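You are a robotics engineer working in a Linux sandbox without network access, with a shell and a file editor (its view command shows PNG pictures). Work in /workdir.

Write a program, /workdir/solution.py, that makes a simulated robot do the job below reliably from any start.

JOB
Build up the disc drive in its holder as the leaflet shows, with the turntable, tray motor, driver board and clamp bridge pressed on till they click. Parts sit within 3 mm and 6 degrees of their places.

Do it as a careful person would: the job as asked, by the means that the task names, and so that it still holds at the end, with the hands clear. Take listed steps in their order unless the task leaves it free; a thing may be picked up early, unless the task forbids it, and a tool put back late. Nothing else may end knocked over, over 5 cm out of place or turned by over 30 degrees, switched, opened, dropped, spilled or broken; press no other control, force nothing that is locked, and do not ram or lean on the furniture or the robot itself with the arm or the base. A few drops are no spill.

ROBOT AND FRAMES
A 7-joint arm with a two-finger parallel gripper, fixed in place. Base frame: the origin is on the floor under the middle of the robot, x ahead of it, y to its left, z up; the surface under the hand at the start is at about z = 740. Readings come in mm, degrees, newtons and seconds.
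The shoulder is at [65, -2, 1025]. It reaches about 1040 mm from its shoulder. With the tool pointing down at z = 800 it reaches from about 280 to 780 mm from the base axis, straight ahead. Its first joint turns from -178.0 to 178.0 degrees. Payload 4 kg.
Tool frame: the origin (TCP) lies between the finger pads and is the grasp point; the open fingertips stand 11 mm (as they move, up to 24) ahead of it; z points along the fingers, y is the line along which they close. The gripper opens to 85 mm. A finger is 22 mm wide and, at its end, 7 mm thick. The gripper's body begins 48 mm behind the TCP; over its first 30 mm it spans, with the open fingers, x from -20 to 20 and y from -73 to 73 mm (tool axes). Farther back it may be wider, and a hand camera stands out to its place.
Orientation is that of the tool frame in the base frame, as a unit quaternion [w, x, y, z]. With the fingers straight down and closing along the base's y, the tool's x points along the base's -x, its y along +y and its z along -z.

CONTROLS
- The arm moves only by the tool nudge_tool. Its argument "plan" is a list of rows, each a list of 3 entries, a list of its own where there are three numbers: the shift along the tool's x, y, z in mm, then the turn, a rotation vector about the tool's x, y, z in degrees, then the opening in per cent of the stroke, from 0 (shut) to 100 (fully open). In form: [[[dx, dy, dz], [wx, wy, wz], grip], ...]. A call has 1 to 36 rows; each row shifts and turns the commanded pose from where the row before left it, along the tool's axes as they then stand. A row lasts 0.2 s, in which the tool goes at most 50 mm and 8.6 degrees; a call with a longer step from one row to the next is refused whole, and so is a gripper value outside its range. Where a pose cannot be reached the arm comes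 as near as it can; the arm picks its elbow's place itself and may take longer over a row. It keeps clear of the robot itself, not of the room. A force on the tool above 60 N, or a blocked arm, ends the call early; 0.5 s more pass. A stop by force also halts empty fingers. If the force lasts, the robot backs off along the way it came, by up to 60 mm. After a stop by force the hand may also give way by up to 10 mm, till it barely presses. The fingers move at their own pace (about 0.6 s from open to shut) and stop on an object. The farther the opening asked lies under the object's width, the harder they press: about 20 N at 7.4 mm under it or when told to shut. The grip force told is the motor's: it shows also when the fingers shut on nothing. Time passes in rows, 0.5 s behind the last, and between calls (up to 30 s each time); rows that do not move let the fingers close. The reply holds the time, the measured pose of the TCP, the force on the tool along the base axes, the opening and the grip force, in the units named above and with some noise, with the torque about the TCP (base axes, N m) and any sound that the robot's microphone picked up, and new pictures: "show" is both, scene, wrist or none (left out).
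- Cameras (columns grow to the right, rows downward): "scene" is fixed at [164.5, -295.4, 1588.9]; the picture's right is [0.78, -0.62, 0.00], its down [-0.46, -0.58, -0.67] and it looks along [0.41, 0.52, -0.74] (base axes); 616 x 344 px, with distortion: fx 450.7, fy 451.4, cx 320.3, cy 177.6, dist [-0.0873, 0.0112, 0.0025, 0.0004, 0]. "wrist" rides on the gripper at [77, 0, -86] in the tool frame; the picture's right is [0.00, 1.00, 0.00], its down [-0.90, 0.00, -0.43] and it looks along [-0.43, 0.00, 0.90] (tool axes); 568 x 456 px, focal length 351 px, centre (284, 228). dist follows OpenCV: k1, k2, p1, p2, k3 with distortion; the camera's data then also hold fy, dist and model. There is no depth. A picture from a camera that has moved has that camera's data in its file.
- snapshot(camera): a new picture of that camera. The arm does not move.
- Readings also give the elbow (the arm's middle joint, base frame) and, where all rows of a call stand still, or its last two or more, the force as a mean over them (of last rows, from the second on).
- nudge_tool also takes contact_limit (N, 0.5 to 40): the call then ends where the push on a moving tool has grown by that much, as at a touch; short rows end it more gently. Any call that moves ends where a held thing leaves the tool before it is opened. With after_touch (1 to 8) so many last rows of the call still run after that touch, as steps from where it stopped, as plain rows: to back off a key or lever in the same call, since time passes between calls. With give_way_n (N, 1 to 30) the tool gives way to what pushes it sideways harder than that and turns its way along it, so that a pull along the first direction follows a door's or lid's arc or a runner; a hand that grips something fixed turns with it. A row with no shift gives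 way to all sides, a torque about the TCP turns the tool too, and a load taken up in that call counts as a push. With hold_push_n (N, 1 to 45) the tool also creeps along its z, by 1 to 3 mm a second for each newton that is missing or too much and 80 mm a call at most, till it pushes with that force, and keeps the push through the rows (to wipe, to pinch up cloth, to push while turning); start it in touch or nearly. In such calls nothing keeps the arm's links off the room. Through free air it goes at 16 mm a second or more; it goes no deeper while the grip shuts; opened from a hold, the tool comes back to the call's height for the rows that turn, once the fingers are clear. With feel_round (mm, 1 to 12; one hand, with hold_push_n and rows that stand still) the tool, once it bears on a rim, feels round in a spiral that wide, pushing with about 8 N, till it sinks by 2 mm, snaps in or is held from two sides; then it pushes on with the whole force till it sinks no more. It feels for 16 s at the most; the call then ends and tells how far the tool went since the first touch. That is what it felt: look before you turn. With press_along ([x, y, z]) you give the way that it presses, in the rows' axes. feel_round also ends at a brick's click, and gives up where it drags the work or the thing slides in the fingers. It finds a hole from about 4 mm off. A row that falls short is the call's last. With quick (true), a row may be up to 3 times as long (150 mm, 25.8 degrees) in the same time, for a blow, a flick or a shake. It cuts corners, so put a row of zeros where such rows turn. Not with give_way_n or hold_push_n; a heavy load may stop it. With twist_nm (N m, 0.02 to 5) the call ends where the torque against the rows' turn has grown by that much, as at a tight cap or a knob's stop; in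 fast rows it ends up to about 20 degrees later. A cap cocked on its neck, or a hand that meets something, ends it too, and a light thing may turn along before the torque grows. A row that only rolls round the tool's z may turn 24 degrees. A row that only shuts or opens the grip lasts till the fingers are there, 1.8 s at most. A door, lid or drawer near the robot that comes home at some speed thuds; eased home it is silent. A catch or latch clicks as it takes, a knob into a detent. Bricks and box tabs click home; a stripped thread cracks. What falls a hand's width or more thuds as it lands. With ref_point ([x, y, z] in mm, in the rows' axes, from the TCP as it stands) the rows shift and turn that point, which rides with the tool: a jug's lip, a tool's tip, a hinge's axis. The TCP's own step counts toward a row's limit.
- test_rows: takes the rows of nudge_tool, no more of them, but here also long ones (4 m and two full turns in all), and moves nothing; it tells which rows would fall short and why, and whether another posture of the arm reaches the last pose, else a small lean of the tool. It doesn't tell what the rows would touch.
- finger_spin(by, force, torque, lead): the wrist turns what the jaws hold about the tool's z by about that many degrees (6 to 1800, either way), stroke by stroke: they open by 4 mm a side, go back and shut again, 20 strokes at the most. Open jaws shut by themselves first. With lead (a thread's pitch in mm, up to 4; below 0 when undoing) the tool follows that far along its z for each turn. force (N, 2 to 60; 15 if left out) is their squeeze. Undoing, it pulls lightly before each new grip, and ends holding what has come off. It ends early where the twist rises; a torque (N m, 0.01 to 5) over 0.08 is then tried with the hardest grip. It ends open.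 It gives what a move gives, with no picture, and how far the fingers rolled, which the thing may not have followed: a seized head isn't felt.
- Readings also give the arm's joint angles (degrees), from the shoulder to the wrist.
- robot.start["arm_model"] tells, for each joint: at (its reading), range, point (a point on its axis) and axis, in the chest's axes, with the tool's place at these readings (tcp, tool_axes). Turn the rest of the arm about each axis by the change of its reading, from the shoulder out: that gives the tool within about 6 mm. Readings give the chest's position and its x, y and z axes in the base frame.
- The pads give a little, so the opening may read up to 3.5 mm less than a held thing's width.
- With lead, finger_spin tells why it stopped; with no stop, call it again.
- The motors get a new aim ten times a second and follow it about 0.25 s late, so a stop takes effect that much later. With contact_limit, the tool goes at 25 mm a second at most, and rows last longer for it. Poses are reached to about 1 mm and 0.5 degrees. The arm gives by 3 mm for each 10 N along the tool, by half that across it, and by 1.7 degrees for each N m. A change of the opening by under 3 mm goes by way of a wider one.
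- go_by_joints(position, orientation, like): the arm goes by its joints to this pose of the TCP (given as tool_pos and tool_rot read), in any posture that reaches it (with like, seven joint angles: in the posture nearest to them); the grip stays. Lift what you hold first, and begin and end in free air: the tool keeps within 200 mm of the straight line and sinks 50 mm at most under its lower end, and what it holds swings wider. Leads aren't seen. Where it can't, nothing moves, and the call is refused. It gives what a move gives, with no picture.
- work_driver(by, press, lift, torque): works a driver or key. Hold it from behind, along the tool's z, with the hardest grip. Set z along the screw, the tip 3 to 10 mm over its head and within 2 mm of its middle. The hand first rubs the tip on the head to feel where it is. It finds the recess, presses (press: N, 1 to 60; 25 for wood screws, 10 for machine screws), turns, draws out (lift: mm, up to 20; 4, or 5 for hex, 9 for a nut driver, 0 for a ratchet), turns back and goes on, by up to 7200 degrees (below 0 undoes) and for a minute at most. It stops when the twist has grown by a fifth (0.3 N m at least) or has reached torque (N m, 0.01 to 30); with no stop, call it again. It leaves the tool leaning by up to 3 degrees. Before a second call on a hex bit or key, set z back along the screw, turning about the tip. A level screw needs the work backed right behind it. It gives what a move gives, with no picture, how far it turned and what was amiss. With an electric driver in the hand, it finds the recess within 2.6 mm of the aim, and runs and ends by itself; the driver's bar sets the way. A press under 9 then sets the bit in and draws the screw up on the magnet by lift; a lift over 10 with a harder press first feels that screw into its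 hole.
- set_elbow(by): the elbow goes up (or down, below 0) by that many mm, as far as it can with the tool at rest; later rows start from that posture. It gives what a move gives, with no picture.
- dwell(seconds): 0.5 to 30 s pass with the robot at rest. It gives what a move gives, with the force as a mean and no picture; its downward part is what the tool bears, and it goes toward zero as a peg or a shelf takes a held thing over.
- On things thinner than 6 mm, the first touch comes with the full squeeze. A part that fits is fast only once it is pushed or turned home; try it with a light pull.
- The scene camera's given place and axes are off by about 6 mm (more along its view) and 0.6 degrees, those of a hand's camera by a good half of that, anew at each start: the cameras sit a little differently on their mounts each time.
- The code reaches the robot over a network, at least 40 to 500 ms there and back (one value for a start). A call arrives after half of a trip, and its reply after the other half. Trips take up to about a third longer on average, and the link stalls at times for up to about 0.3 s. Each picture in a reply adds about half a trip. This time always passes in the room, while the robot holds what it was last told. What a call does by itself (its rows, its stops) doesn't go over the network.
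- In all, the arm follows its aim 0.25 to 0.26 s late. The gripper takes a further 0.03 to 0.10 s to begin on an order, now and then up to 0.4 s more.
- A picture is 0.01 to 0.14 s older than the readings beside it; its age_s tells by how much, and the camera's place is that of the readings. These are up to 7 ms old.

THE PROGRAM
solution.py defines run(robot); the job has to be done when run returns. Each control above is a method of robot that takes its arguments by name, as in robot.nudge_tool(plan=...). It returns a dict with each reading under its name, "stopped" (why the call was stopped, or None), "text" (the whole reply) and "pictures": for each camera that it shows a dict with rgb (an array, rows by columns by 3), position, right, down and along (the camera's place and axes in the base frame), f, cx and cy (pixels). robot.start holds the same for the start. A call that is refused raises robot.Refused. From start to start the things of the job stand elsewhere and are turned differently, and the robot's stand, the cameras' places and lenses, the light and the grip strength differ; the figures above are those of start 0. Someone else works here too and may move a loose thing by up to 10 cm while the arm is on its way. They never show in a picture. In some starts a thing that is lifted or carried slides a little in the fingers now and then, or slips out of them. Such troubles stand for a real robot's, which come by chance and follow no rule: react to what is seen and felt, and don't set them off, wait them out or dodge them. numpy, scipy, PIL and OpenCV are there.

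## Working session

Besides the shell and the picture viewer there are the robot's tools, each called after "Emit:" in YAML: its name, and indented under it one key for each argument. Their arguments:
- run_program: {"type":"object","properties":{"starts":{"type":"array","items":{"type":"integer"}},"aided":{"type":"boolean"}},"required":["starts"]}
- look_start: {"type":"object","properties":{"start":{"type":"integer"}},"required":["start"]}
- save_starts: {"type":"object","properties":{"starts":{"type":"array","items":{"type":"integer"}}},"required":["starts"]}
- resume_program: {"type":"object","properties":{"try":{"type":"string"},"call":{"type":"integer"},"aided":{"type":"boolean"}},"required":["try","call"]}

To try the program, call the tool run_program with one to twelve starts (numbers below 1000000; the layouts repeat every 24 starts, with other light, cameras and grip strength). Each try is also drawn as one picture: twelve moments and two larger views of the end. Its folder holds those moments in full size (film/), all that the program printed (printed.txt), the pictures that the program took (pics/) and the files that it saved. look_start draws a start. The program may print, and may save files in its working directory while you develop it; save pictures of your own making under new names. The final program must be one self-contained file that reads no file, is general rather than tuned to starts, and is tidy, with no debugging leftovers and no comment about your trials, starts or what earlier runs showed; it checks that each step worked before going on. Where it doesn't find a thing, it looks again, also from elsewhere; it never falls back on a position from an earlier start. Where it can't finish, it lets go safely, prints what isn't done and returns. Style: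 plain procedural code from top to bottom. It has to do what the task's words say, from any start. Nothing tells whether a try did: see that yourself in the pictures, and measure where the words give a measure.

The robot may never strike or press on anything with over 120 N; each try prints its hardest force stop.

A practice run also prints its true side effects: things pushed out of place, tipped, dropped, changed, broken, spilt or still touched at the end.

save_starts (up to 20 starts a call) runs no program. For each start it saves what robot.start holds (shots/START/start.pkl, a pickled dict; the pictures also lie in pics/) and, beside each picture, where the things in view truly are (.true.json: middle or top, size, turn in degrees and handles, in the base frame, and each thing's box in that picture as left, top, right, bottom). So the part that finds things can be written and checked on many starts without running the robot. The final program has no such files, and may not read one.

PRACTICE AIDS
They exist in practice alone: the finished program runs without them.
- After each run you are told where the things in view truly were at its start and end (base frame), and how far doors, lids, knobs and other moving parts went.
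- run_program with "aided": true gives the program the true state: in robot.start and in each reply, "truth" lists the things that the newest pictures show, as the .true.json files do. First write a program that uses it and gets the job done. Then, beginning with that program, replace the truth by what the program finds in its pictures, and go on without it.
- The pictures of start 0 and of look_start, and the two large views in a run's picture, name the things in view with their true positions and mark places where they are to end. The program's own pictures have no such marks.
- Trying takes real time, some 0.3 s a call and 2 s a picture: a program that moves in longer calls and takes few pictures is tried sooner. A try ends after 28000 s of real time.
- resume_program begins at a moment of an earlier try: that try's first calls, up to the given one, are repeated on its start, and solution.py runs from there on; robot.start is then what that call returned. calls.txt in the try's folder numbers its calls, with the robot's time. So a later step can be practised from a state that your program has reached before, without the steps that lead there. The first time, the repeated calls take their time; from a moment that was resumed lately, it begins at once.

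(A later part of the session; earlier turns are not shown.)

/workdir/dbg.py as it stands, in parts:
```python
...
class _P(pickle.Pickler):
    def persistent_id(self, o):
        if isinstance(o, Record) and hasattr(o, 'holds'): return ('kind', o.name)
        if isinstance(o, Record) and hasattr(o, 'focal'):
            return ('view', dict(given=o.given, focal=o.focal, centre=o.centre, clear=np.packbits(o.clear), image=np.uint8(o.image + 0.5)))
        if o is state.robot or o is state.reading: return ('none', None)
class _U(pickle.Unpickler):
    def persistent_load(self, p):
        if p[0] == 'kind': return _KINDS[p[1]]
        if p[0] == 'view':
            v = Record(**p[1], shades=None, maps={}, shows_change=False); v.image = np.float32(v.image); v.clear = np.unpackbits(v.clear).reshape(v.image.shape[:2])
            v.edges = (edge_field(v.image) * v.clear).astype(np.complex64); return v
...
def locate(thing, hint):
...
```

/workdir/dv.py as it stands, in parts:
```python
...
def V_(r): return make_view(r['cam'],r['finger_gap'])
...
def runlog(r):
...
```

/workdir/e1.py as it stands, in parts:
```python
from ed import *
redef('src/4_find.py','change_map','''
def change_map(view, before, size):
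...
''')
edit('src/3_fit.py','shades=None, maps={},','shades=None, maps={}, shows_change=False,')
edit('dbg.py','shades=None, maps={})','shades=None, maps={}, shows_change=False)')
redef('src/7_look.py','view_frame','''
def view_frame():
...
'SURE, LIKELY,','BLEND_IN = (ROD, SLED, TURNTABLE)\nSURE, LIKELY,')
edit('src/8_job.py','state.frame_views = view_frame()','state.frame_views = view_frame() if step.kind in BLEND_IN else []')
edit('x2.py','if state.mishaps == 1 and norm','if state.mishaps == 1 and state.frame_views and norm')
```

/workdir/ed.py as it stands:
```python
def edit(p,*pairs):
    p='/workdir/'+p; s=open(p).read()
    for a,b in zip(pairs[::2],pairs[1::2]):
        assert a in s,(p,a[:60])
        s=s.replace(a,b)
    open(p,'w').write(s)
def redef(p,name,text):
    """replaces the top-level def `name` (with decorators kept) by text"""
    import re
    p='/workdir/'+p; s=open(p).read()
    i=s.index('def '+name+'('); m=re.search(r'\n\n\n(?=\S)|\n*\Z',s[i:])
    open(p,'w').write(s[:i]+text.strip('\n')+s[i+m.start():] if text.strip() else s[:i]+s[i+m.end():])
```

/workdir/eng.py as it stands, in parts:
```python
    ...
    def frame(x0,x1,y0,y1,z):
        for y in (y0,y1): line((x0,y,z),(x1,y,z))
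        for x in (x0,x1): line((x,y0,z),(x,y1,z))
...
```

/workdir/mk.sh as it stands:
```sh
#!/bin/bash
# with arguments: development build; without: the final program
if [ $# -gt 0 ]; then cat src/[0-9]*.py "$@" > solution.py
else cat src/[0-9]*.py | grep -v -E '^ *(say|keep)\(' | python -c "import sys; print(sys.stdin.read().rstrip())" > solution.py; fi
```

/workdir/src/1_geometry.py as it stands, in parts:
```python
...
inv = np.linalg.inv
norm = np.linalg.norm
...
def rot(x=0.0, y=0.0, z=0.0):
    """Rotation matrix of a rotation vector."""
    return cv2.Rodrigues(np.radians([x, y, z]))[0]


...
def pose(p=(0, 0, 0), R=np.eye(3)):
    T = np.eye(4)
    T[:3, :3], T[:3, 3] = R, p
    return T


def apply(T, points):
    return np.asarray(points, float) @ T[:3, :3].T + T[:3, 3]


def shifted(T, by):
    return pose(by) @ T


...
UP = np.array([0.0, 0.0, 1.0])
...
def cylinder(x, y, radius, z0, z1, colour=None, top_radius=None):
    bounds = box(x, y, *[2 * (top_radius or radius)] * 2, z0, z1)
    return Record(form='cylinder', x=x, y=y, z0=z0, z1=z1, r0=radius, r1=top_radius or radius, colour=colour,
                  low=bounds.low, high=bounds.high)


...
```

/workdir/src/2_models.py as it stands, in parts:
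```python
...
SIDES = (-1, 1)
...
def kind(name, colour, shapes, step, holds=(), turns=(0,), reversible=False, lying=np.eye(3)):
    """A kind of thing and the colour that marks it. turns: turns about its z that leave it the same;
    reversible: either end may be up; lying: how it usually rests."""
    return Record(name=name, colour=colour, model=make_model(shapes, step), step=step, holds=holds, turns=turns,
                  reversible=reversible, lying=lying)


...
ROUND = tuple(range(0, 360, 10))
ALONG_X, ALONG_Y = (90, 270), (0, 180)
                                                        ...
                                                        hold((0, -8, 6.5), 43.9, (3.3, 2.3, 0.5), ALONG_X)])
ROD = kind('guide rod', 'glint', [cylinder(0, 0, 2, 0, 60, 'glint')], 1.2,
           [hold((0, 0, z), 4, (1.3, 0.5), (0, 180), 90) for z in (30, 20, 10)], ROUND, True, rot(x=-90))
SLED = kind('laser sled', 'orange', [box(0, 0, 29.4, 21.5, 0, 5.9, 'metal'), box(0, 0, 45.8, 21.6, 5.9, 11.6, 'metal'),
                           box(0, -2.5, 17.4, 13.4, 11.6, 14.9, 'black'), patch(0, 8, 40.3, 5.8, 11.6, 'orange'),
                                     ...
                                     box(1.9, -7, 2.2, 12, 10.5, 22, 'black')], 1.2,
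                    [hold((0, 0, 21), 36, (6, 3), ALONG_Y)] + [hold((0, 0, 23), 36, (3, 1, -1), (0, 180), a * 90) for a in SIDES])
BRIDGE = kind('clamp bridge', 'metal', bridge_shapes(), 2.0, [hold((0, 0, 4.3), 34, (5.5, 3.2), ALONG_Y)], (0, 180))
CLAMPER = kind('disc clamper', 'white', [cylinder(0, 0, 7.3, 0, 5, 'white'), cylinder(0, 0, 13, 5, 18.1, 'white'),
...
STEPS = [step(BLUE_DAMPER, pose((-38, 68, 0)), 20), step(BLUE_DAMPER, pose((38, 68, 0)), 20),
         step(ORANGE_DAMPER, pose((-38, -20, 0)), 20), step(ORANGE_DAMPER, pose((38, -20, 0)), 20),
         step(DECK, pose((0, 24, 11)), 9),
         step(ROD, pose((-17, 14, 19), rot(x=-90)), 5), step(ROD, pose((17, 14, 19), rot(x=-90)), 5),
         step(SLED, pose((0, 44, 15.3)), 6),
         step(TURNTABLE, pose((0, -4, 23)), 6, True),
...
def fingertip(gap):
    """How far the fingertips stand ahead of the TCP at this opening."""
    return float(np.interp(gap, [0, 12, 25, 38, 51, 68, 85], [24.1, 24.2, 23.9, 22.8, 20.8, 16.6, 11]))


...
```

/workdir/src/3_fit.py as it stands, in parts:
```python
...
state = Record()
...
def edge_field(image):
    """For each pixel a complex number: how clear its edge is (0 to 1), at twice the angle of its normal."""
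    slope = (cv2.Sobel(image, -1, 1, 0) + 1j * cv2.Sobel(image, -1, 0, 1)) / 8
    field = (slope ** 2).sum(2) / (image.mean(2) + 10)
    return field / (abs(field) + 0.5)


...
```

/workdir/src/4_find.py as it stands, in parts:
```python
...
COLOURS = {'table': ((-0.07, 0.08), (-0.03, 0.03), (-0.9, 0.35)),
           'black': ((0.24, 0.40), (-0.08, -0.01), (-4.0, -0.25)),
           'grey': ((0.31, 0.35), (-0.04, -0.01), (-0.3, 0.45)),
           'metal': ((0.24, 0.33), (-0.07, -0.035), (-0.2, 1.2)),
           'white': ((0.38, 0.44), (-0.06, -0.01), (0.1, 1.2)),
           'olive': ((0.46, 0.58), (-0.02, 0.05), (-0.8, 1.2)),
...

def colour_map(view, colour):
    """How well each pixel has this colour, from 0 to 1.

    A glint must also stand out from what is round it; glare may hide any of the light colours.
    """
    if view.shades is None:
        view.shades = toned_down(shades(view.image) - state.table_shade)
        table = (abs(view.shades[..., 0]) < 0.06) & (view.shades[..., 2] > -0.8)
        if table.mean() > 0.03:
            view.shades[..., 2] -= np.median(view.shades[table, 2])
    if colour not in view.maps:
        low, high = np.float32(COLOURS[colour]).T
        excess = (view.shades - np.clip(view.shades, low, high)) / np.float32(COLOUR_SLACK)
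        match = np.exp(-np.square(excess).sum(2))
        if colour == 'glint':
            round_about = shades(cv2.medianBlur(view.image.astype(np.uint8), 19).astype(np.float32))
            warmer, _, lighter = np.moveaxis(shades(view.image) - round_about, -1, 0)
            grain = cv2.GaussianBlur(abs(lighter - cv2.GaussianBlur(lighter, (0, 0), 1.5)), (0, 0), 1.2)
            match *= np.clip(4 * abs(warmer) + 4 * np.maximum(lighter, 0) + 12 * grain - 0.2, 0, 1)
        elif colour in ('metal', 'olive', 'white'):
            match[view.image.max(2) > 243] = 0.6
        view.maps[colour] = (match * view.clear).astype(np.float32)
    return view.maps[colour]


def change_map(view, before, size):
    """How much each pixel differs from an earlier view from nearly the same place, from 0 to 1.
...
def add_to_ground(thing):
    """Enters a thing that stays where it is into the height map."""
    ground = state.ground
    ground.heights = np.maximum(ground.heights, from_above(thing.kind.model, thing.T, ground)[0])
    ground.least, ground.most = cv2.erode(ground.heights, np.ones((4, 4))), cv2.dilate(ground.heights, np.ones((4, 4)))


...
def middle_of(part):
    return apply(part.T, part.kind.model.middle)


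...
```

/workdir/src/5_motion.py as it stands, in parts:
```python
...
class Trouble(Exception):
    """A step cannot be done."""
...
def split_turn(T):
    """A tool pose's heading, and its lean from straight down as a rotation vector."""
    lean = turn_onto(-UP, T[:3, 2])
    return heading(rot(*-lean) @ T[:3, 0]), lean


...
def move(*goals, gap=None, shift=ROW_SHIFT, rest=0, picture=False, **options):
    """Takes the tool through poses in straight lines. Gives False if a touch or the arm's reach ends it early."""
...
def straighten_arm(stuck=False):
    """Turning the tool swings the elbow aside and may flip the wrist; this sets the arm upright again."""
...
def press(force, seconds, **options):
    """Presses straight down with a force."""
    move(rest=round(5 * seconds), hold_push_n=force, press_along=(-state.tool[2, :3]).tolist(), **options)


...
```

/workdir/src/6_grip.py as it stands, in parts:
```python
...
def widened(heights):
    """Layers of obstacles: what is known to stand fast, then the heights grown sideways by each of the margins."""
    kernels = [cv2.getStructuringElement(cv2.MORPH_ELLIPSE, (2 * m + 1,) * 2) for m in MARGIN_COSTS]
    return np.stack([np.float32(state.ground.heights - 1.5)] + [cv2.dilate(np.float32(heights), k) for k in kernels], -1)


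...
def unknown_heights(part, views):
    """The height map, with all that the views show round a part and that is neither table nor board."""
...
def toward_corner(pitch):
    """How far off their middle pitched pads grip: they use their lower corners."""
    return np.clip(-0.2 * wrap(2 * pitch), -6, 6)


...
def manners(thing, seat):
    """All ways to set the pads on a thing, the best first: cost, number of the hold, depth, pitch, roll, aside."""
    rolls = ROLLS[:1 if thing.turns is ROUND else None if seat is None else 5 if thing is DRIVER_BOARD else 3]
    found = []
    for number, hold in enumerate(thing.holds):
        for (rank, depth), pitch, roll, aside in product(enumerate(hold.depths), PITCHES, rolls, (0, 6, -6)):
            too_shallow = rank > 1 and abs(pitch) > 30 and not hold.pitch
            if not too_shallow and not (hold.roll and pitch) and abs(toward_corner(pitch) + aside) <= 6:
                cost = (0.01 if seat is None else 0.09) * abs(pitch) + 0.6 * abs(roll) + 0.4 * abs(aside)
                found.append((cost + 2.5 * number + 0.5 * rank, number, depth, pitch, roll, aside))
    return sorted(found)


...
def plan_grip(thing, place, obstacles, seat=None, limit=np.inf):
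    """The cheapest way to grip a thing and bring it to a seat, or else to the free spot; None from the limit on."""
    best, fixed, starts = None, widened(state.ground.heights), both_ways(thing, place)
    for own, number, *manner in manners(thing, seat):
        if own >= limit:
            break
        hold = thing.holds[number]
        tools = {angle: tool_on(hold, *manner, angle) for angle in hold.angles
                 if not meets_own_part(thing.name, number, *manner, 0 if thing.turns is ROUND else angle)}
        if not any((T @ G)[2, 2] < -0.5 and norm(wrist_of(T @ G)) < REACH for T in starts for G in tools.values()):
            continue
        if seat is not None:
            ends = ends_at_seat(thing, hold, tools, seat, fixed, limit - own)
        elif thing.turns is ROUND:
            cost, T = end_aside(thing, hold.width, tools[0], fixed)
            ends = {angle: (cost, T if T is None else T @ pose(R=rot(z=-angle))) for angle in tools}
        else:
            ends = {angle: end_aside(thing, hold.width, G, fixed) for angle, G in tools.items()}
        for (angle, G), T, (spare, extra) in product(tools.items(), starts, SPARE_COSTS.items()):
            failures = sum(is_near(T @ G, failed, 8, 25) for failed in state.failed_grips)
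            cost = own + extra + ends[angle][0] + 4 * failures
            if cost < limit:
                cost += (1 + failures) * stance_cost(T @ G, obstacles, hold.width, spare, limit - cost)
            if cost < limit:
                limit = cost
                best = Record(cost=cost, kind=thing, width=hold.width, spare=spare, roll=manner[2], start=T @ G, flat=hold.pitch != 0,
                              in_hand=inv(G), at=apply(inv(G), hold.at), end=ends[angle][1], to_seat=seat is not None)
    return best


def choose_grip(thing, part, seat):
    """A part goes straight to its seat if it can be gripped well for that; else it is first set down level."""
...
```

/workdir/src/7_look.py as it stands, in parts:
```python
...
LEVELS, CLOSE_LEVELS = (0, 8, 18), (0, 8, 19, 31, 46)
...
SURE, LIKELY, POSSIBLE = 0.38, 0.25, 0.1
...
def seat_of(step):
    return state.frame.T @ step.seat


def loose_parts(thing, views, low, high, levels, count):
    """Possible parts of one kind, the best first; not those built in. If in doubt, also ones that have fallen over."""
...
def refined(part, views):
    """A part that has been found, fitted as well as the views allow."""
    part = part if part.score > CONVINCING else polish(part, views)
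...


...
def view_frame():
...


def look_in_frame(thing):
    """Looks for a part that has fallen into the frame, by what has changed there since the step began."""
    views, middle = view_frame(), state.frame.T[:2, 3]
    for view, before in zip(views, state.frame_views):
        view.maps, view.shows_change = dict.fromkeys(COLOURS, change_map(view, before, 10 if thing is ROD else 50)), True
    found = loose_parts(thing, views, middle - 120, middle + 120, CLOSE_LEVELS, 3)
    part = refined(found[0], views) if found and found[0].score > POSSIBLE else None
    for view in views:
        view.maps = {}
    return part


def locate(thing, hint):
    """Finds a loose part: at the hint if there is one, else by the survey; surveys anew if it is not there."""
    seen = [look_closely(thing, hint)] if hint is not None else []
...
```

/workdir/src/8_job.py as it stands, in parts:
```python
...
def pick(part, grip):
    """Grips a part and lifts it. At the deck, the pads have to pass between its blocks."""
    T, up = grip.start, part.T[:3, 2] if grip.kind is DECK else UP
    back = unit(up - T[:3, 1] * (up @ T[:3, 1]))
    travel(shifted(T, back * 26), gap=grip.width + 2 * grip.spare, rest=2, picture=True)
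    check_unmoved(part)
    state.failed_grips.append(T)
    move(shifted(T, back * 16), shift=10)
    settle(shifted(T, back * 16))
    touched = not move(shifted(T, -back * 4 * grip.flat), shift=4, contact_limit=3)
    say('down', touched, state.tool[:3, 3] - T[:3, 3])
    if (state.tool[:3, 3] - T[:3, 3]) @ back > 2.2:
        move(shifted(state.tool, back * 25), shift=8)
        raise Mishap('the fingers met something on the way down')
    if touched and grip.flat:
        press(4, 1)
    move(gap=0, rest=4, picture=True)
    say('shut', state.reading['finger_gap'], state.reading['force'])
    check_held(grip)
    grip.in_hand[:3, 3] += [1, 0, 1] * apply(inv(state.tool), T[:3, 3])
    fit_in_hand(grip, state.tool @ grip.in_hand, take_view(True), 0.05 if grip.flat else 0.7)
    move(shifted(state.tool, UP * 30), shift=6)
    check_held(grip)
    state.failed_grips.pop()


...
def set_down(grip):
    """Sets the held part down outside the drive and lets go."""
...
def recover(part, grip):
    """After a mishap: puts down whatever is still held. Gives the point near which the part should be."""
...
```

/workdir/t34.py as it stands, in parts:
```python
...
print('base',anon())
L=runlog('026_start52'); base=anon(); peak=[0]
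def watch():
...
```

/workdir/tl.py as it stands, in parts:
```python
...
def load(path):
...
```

```bash
cd /workdir; python - <<'P'
from ed import *
edit('src/4_find.py','def colour_map(view, colour):','@lru_cache(16)\ndef colour_map(view, colour):')
edit('src/3_fit.py','    edge_field.cache_clear()\n','    edge_field.cache_clear()\n    colour_map.cache_clear()\n')
redef('src/7_look.py','look_in_frame','''
def look_in_frame(thing):
    """Looks for a part that has fallen into the frame, by what has changed there since the step began."""
    views, middle, changes = view_frame(), state.frame.T[:2, 3], []
    for view, before in zip(views, state.frame_views):
        maps = dict.fromkeys(COLOURS, change_map(view, before, 10 if thing is ROD else 50))
        changes.append(Record(**{**vars(view), 'maps': maps, 'shows_change': True}))
    found = loose_parts(thing, changes, middle - 120, middle + 120, CLOSE_LEVELS, 3)
    if not found or found[0].score < POSSIBLE:
        return None
    part = refined(found[0], changes)
    part.views = views
    return part
''')
redef('src/2_models.py','hold','''
def hold(at, width, depths, angles, pitch=0, roll=0, asides=(0, 6, -6), flat=False):
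    """A way to grip: the point between the pads, the width there, how far the fingertips go past that
    point, the headings of the tool's x in the thing's frame, the tool's pitch and roll to its z, and how
    far off their middle the pads may grip. At what is flat, the fingertips have to touch the ground."""
    return Record(at=np.array(at, float), width=width, depths=depths, angles=angles, pitch=pitch, roll=roll,
                  asides=asides, flat=flat)
''')
edit('src/2_models.py','''ROD = kind('guide rod', 'glint', [cylinder(0, 0, 2, 0, 60, 'glint')], 1.2,
           [hold((0, 0, z), 4, (1.3, 0.5), (0, 180), 90) for z in (30, 20, 10)], ROUND, True, rot(x=-90))
''','''ROD_HOLDS = ([hold((0, 0, z), 4, (1.3, 0.5), (0, 180), pitch=90, flat=True) for z in (30, 20, 10)]
             + [hold((0, 0, 30), 4, (1.3,), (0, 20, 30, 150, 160, 180, 200, 210, 330, 340), pitch=90, flat=True),
                hold((0, 0, 30), 60, (1.2,), ROUND, roll=90, asides=(9, -9), flat=True)])
ROD = kind('guide rod', 'glint', [cylinder(0, 0, 2, 0, 60, 'glint')], 1.2, ROD_HOLDS, ROUND, True, rot(x=-90))
''','[hold((0, 0, 21), 36, (6, 3), ALONG_Y)] + [hold((0, 0, 23), 36, (3, 1, -1), (0, 180), a * 90) for a in SIDES])',
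'''[hold((0, 0, 21), 36, (6, 3), ALONG_Y)]
                    + [hold((0, 0, 23), 36, (3, 1, -1), ALONG_Y, pitch=a * 90, flat=True) for a in SIDES])''')
edit('src/6_grip.py','PITCHES, rolls, (0, 6, -6)):','PITCHES, rolls, hold.asides):','abs(toward_corner(pitch) + aside) <= 6','abs(toward_corner(pitch) + aside) <= max(hold.asides)',
'''                best = Record(cost=cost, kind=thing, width=hold.width, spare=spare, roll=manner[2], start=T @ G, flat=hold.pitch != 0,
                              in_hand=inv(G), at=apply(inv(G), hold.at), end=ends[angle][1], to_seat=seat is not None)
''','''                best = Record(cost=cost, kind=thing, width=hold.width, flat=hold.flat, spare=spare, roll=manner[2],
                              start=T @ G, in_hand=inv(G), at=apply(inv(G), hold.at), end=ends[angle][1],
                              to_seat=seat is not None)
''')
edit('src/8_job.py','''    touched = not move(shifted(T, -back * 4 * grip.flat), shift=4, contact_limit=3)
''','''    advance = (fingertip(grip.width) - fingertip(state.gap)) * -T[2, 2]
    touched = not move(shifted(T, -back * (4 + advance) * grip.flat), shift=4, contact_limit=3)
''','''        press(4, 1)
    move(gap=0, rest=4, picture=True)
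''','''        press(4, 1)
        move(shifted(state.tool, UP * advance), gap=0)
    move(gap=0, rest=4, picture=True)
''','"""Grips a part and lifts it. At the deck, the pads have to pass between its blocks."""','''"""Grips a part and lifts it.

    At the deck, the pads have to pass between its blocks. The fingertips advance as they shut.
    """''')
P
cat > t35.py <<'P'
# offline: plans for far rods
from dv import *
L=runlog('026_start52'); S=pickle.load(open('runs/026_start52/log.pkl','rb'))[1]
state.ground.tall=np.repeat(np.repeat(np.float32(S['tall']),4,0),4,1)[:state.ground.heights.shape[0],:state.ground.heights.shape[1]]
for st in STEPS[:6]: add_to_ground(Record(kind=st.kind,T=seat_of(st)))
state.failed_grips=[]; state.free_spot=np.array([370,330,740.])
e=[e for e in L if e['tag']=='found'][-1]; V=[V_(x) for x in L[-3:]]
def rep(T,V):
    t=time.time(); g=choose_grip(ROD,Record(kind=ROD,T=T,views=V),seat_of(STEPS[6]))
    print(apply(T,ROD.model.middle),T[:3,2],'NONE' if g is None else '%s c%.1f w%.0f/%.1f lean %.0f>%.0f y_z %.2f at %s'%('seat' if g.to_seat else 'ASIDE',g.cost,g.width,g.spare,norm(split_turn(g.start)[1]),norm(split_turn(g.end@inv(g.in_hand))[1]),g.start[2,1],(g.at-[0,0,fingertip(g.width)]).round(1)),'%.0fs'%(time.time()-t),flush=True)
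rep(e['T'],V)
import dv; dv.unknown_heights=lambda p,v: state.ground.heights
for r in (740,770,800,840,880):
  for a in (90,70,45):
    if r in (740,800) or a==90: rep(pose((65+r*np.cos(-0.35),r*np.sin(-0.35),742),rot(z=-20+a+90)@ROD.lying)@pose(-ROD.model.middle),[])
P
export OMP_NUM_THREADS=1 OPENBLAS_NUM_THREADS=1; python t35.py
```

```text
[782.78 424.88 748.15] [-0.24  0.96  0.16] seat c10.2 w4/6.0 lean 22>0 y_z 0.34 at [ 0.  -0.  -1.3] 4s
[ 760.14 -253.74  742.  ] [-0.34 -0.94  0.  ] ASIDE c13.7 w60/6.0 lean 10>0 y_z 0.00 at [-9.   0.  -1.2] 5s
[ 760.14 -253.74  742.  ] [-0.64 -0.77  0.  ] seat c1.9 w4/6.0 lean 16>16 y_z 0.00 at [-6. -0.  0.] 1s
[ 760.14 -253.74  742.  ] [-0.91 -0.42  0.  ] seat c1.0 w4/6.0 lean 8>8 y_z 0.00 at [-3.2  0.  -0.2] 1s
[ 788.32 -264.03  742.  ] [-0.34 -0.94  0.  ] ASIDE c13.8 w60/6.0 lean 20>0 y_z 0.00 at [-9.   0.  -1.2] 4s
[ 816.5  -274.32  742.  ] [-0.34 -0.94  0.  ] ASIDE c13.8 w60/6.0 lean 20>0 y_z 0.00 at [-9.   0.  -1.2] 4s
[ 816.5  -274.32  742.  ] [-0.64 -0.77  0.  ] ASIDE c13.8 w60/6.0 lean 20>0 y_z 0.00 at [-9.   0.  -1.2] 4s
[ 816.5  -274.32  742.  ] [-0.91 -0.42  0.  ] seat c2.9 w4/6.0 lean 25>25 y_z 0.00 at [-6.  -0.   0.6] 1s
[ 854.07 -288.03  742.  ] [-0.34 -0.94  0.  ] ASIDE c21.1 w60/6.0 lean 30>0 y_z 0.00 at [-9.   0.  -1.2] 4s
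[ 891.65 -301.75  742.  ] [-0.34 -0.94  0.  ] ASIDE c29.9 w60/3.0 lean 40>0 y_z 0.00 at [-9.   0.  -1.2] 3s
```

```bash
cd /workdir; python - <<'P'
from ed import *
edit('dbg.py',"v = Record(**p[1], maps={}, shows_change=False); ","v = Record(**p[1], maps={}, shows_change=False); v.rgb = p[1].get('rgb', p[1].get('image')); ")
P
cat > x5.py <<'P'


_stance = stance_cost
WANT = [0]
def stance_cost(T, obstacles, width, spare, limit):
    lean = np.degrees(np.arccos(np.clip(-T[2, 2], -1, 1)))
    return _stance(T, obstacles, width, spare, limit) if abs(lean - WANT[0]) < 5 else np.inf
def install(step):
    hint, state.failed_grips, state.doubted, state.mishaps, state.frame_views = None, [], [], 0, []
    ROD.holds = ROD.holds[-1:]
    for WANT[0] in (20, 30, 40, 20, 30, 10, 20, 30):
        part = grip = None
        try:
            straighten_arm(); part = locate(ROD, hint)
            grip = plan_grip(ROD, part.T, widened(unknown_heights(part, part.views)))
            if grip is None: print('none', WANT[0]); hint = middle_of(part); continue
            pick(part, grip); set_down(grip); hint = state.free_spot; print('ok', WANT[0], grip.spare)
        except Mishap as m:
            print('MISHAP', WANT[0], m); hint = recover(part, grip); state.failed_grips = []
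    raise Trouble('end of test')
P
sh mk.sh dbg.py x5.py
```

```text
(no output)
```

Emit:
run_program:
  starts: [3,7]
  aided: true

```text
start 3: the program ran to its end; ended at 461 s after 164 calls; force stops 0; side effects: none; picture: runs/027_start3/film.png
truly, at the start (base frame, mm): orange damper middle [426.0, 177.0, 745.0], turned -114.0 degrees; orange damper middle [451.0, -105.0, 745.0], turned 96.0 degrees; blue damper middle [789.0, -30.0, 745.0], turned 104.0 degrees; blue damper middle [644.0, 52.0, 753.0], turned -61.0 degrees; motor deck middle [385.0, 425.0, 759.0], turned -173.0 degrees; guide rod middle [737.0, 171.0, 742.0], turned -112.0 degrees; guide rod middle [440.0, 43.0, 742.0], turned 135.0 degrees; laser sled middle [619.0, -125.0, 752.0], turned 178.0 degrees; large gear middle [372.0, -11.0, 746.0], turned 32.0 degrees; double gear middle [395.0, 272.0, 749.0], turned -176.0 degrees; disc clamper middle [743.0, 225.0, 749.0], turned -135.0 degrees; turntable middle [689.0, -99.0, 746.0], turned 148.0 degrees; tray motor middle [748.0, 110.0, 750.0], turned -64.0 degrees; driver board middle [680.0, -12.0, 762.0], turned -90.0 degrees; clamp bridge middle [583.0, 466.0, 762.0], turned -88.0 degrees; parts board middle [518.0, 464.0, 749.0], turned -88.0 degrees
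truly, at the end (base frame, mm): orange damper middle [426.0, 177.0, 745.0], turned -114.0 degrees; orange damper middle [451.0, -105.0, 745.0], turned 96.0 degrees; blue damper middle [789.0, -30.0, 745.0], turned 104.0 degrees; blue damper middle [644.0, 52.0, 753.0], turned -61.0 degrees; motor deck middle [385.0, 425.0, 759.0], turned -173.0 degrees; guide rod middle [737.0, 171.0, 742.0], turned -112.0 degrees; guide rod middle [394.0, 88.0, 742.0], turned -165.0 degrees; laser sled middle [619.0, -125.0, 752.0], turned 178.0 degrees; large gear middle [372.0, -11.0, 746.0], turned 32.0 degrees; double gear middle [395.0, 272.0, 749.0], turned -176.0 degrees; disc clamper middle [743.0, 225.0, 749.0], turned -135.0 degrees; turntable middle [689.0, -99.0, 746.0], turned 148.0 degrees; tray motor middle [748.0, 110.0, 750.0], turned -64.0 degrees; driver board middle [680.0, -12.0, 762.0], turned -90.0 degrees; clamp bridge middle [583.0, 466.0, 762.0], turned -88.0 degrees; drive frame middle [570.0, 250.0, 770.0], turned -90.0 degrees
MISHAP 20 the guide rod is no longer where it was seen
ok 30 3
MISHAP 40 the guide rod is no longer where it was seen
ok 20 6
MISHAP 30 the guide rod is no longer where it was seen
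ok 10 6
ok 20 6
ok 30 3
Stopped, because end of test. Not built in: blue damper, blue damper, orange damper, orange damper, motor deck, guide rod, guide rod, laser sled, turntable, large gear, tray motor, double gear, driver board, clamp bridge, disc clamper.

start 7: the program ran to its end; ended at 392 s after 145 calls; force stops 0; side effects: none; picture: runs/027_start7/film.png
truly, at the start (base frame, mm): orange damper middle [441.0, -11.0, 745.0], turned -41.0 degrees; orange damper middle [618.0, -177.0, 745.0], turned 11.0 degrees; blue damper middle [655.0, -249.0, 745.0], turned -10.0 degrees; blue damper middle [789.0, -78.0, 745.0], turned 16.0 degrees; motor deck middle [533.0, 395.0, 764.0], turned 113.0 degrees; guide rod middle [752.0, 23.0, 742.0], turned -31.0 degrees; guide rod middle [544.0, -67.0, 750.0], turned 178.0 degrees; laser sled middle [415.0, 48.0, 748.0], turned 79.0 degrees; large gear middle [521.0, -154.0, 753.0], turned 29.0 degrees; double gear middle [368.0, 210.0, 749.0], turned 60.0 degrees; disc clamper middle [749.0, 157.0, 749.0], turned -68.0 degrees; turntable middle [522.0, 44.0, 752.0], turned -179.0 degrees; tray motor middle [697.0, 139.0, 750.0], turned -160.0 degrees; driver board middle [680.0, -112.0, 762.0], turned -90.0 degrees; clamp bridge middle [693.0, 347.0, 762.0], turned -91.0 degrees; parts board middle [595.0, -55.0, 751.0], turned -90.0 degrees
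truly, at the end (base frame, mm): orange damper middle [441.0, -11.0, 745.0], turned -41.0 degrees; orange damper middle [618.0, -177.0, 745.0], turned 11.0 degrees; blue damper middle [655.0, -249.0, 745.0], turned -10.0 degrees; blue damper middle [789.0, -78.0, 745.0], turned 16.0 degrees; motor deck middle [533.0, 395.0, 764.0], turned 113.0 degrees; guide rod middle [409.0, 313.0, 742.0], turned 43.0 degrees; guide rod middle [544.0, -67.0, 750.0], turned 178.0 degrees; laser sled middle [415.0, 48.0, 748.0], turned 79.0 degrees; large gear middle [521.0, -154.0, 753.0], turned 29.0 degrees; double gear middle [368.0, 210.0, 749.0], turned 60.0 degrees; disc clamper middle [749.0, 157.0, 749.0], turned -68.0 degrees; turntable middle [522.0, 44.0, 752.0], turned -179.0 degrees; tray motor middle [697.0, 139.0, 750.0], turned -160.0 degrees; driver board middle [680.0, -112.0, 762.0], turned -90.0 degrees; clamp bridge middle [693.0, 347.0, 762.0], turned -91.0 degrees; drive frame middle [570.0, 150.0, 770.0], turned -90.0 degrees
ok 20 6
MISHAP 30 the guide rod is no longer where it was seen
ok 40 3
ok 20 6
ok 30 3
MISHAP 10 the guide rod is no longer where it was seen
ok 20 6
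ok 30 3
Stopped, because end of test. Not built in: blue damper, blue damper, orange damper, orange damper, motor deck, guide rod, guide rod, laser sled, turntable, large gear, tray motor, double gear, driver board, clamp bridge, disc clamper.
```

```bash
cd /workdir; sh mk.sh dbg.py; ls runs/026_start52/ck_*; echo /workdir/runs/026_start52/ck_184.pkl > resume.txt; grep checkpoint runs/027_start3/say.txt
```

```text
runs/026_start52/ck_104.pkl
runs/026_start52/ck_142.pkl
runs/026_start52/ck_159.pkl
runs/026_start52/ck_184.pkl
runs/026_start52/ck_32.pkl
runs/026_start52/ck_53.pkl
runs/026_start52/ck_85.pkl
```

Emit:
resume_program:
  try: "026_start52"
  call: 184

```text
start 52: the program ran to its end; ended at 587 s after 24 calls; force stops 0; side effects: none; picture: runs/028_start52/film.png
truly, at the start (base frame, mm): orange damper middle [584.0, 391.0, 748.0], turned 37.0 degrees; orange damper middle [360.0, 97.0, 745.0], turned -50.0 degrees; blue damper middle [431.0, 69.0, 745.0], turned 78.0 degrees; blue damper middle [450.0, 242.0, 745.0], turned 133.0 degrees; motor deck middle [530.0, 528.0, 755.0], turned -62.0 degrees; guide rod middle [783.0, 426.0, 747.0], turned -166.0 degrees; guide rod middle [490.0, 306.0, 742.0], turned 56.0 degrees; laser sled middle [805.0, -13.0, 748.0], turned 50.0 degrees; large gear middle [776.0, 347.0, 746.0], turned 153.0 degrees; double gear middle [731.0, 120.0, 757.0], turned -128.0 degrees; disc clamper middle [421.0, 190.0, 749.0], turned -108.0 degrees; turntable middle [651.0, -61.0, 752.0], turned 64.0 degrees; tray motor middle [652.0, 85.0, 757.0], turned 51.0 degrees; driver board middle [730.0, 38.0, 762.0], turned -90.0 degrees; clamp bridge middle [745.0, 514.0, 762.0], turned -91.0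 degrees; red plug middle [525.0, -106.0, 746.0], turned 90.0 degrees
truly, at the end (base frame, mm): motor deck middle [645.0, 301.0, 768.0], turned -90.0 degrees; guide rod middle [665.0, 284.0, 767.0], turned 90.0 degrees; guide rod middle [665.0, 318.0, 767.0], turned 90.0 degrees; large gear middle [776.0, 347.0, 746.0], turned 153.0 degrees; double gear middle [731.0, 120.0, 757.0], turned -128.0 degrees; disc clamper middle [421.0, 190.0, 749.0], turned -108.0 degrees; tray motor middle [652.0, 85.0, 757.0], turned 51.0 degrees; clamp bridge middle [745.0, 514.0, 762.0], turned -91.0 degrees; drive frame middle [620.0, 301.0, 770.0], turned -90.0 degrees; parts board middle [645.0, 95.0, 751.0], turned -90.0 degrees; disc drive leaflet middle [934.0, 302.0, 873.0], turned -90.0 degrees; parts board middle [680.0, 515.0, 749.0], turned -91.0 degrees
    ~~~~~~~~~~~~~~~~~~~~~~~~~~~~~~~~~~~~~~~~~~~^^^
_pickle.PicklingError: Can't pickle <class '<run_path>.Record'>: import of module '<run_path>' failed
```

```bash
cd /workdir; python - <<'P'
from ed import *
edit('dbg.py',"        if o is state.robot or","        if o is Record: return ('class', None)\n        if o is state.robot or","        if p[0] == 'kind':","        if p[0] == 'class': return Record\n        if p[0] == 'kind':")
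P
sh mk.sh dbg.py; head -12 runs/028_start52/say.txt | cut -c1-180
```

```text
184:481/2 ---- checkpoint 6 191192 102232
190:518/47 guide rod 0.43 [783.19 423.91 748.5 ] tilt 12.70 cost 10.70 True 4 6 0 (101.26 [  8.98 -18.11   0.  ]) (0.01 [-0.    8.05  0.  ])
191:541/47 before grip 0.25
195:546/47 down False [ 0.85  0.27 -2.55]
196:548/47 shut 3.80 [-0.1, 0.2, 0.2]
196:548/47 in hand 3.80 0.73 [-0.    0.25  0.  ]
198:554/47 in hand 3.80 0.51 [0.   0.11 0.  ]
203:561/47 lowered [0.59 0.07 4.73] [0.7, -0.5, -0.1]
204:563/47 pushed 6 [ 0.79 -0.13  4.03] [-0.7, -1.0, 5.6]
205:580/48    >> the tool went since the first touch: [-1.0, 1.2, -3.9] stopped in row 10: it sank and bears again, or is held from two sides; the commanded pose 
205:580/48 pushed 8 [-0.21  0.97  0.03] [-1.4, 0.3, 0.9]
208:587/48 seated True
```

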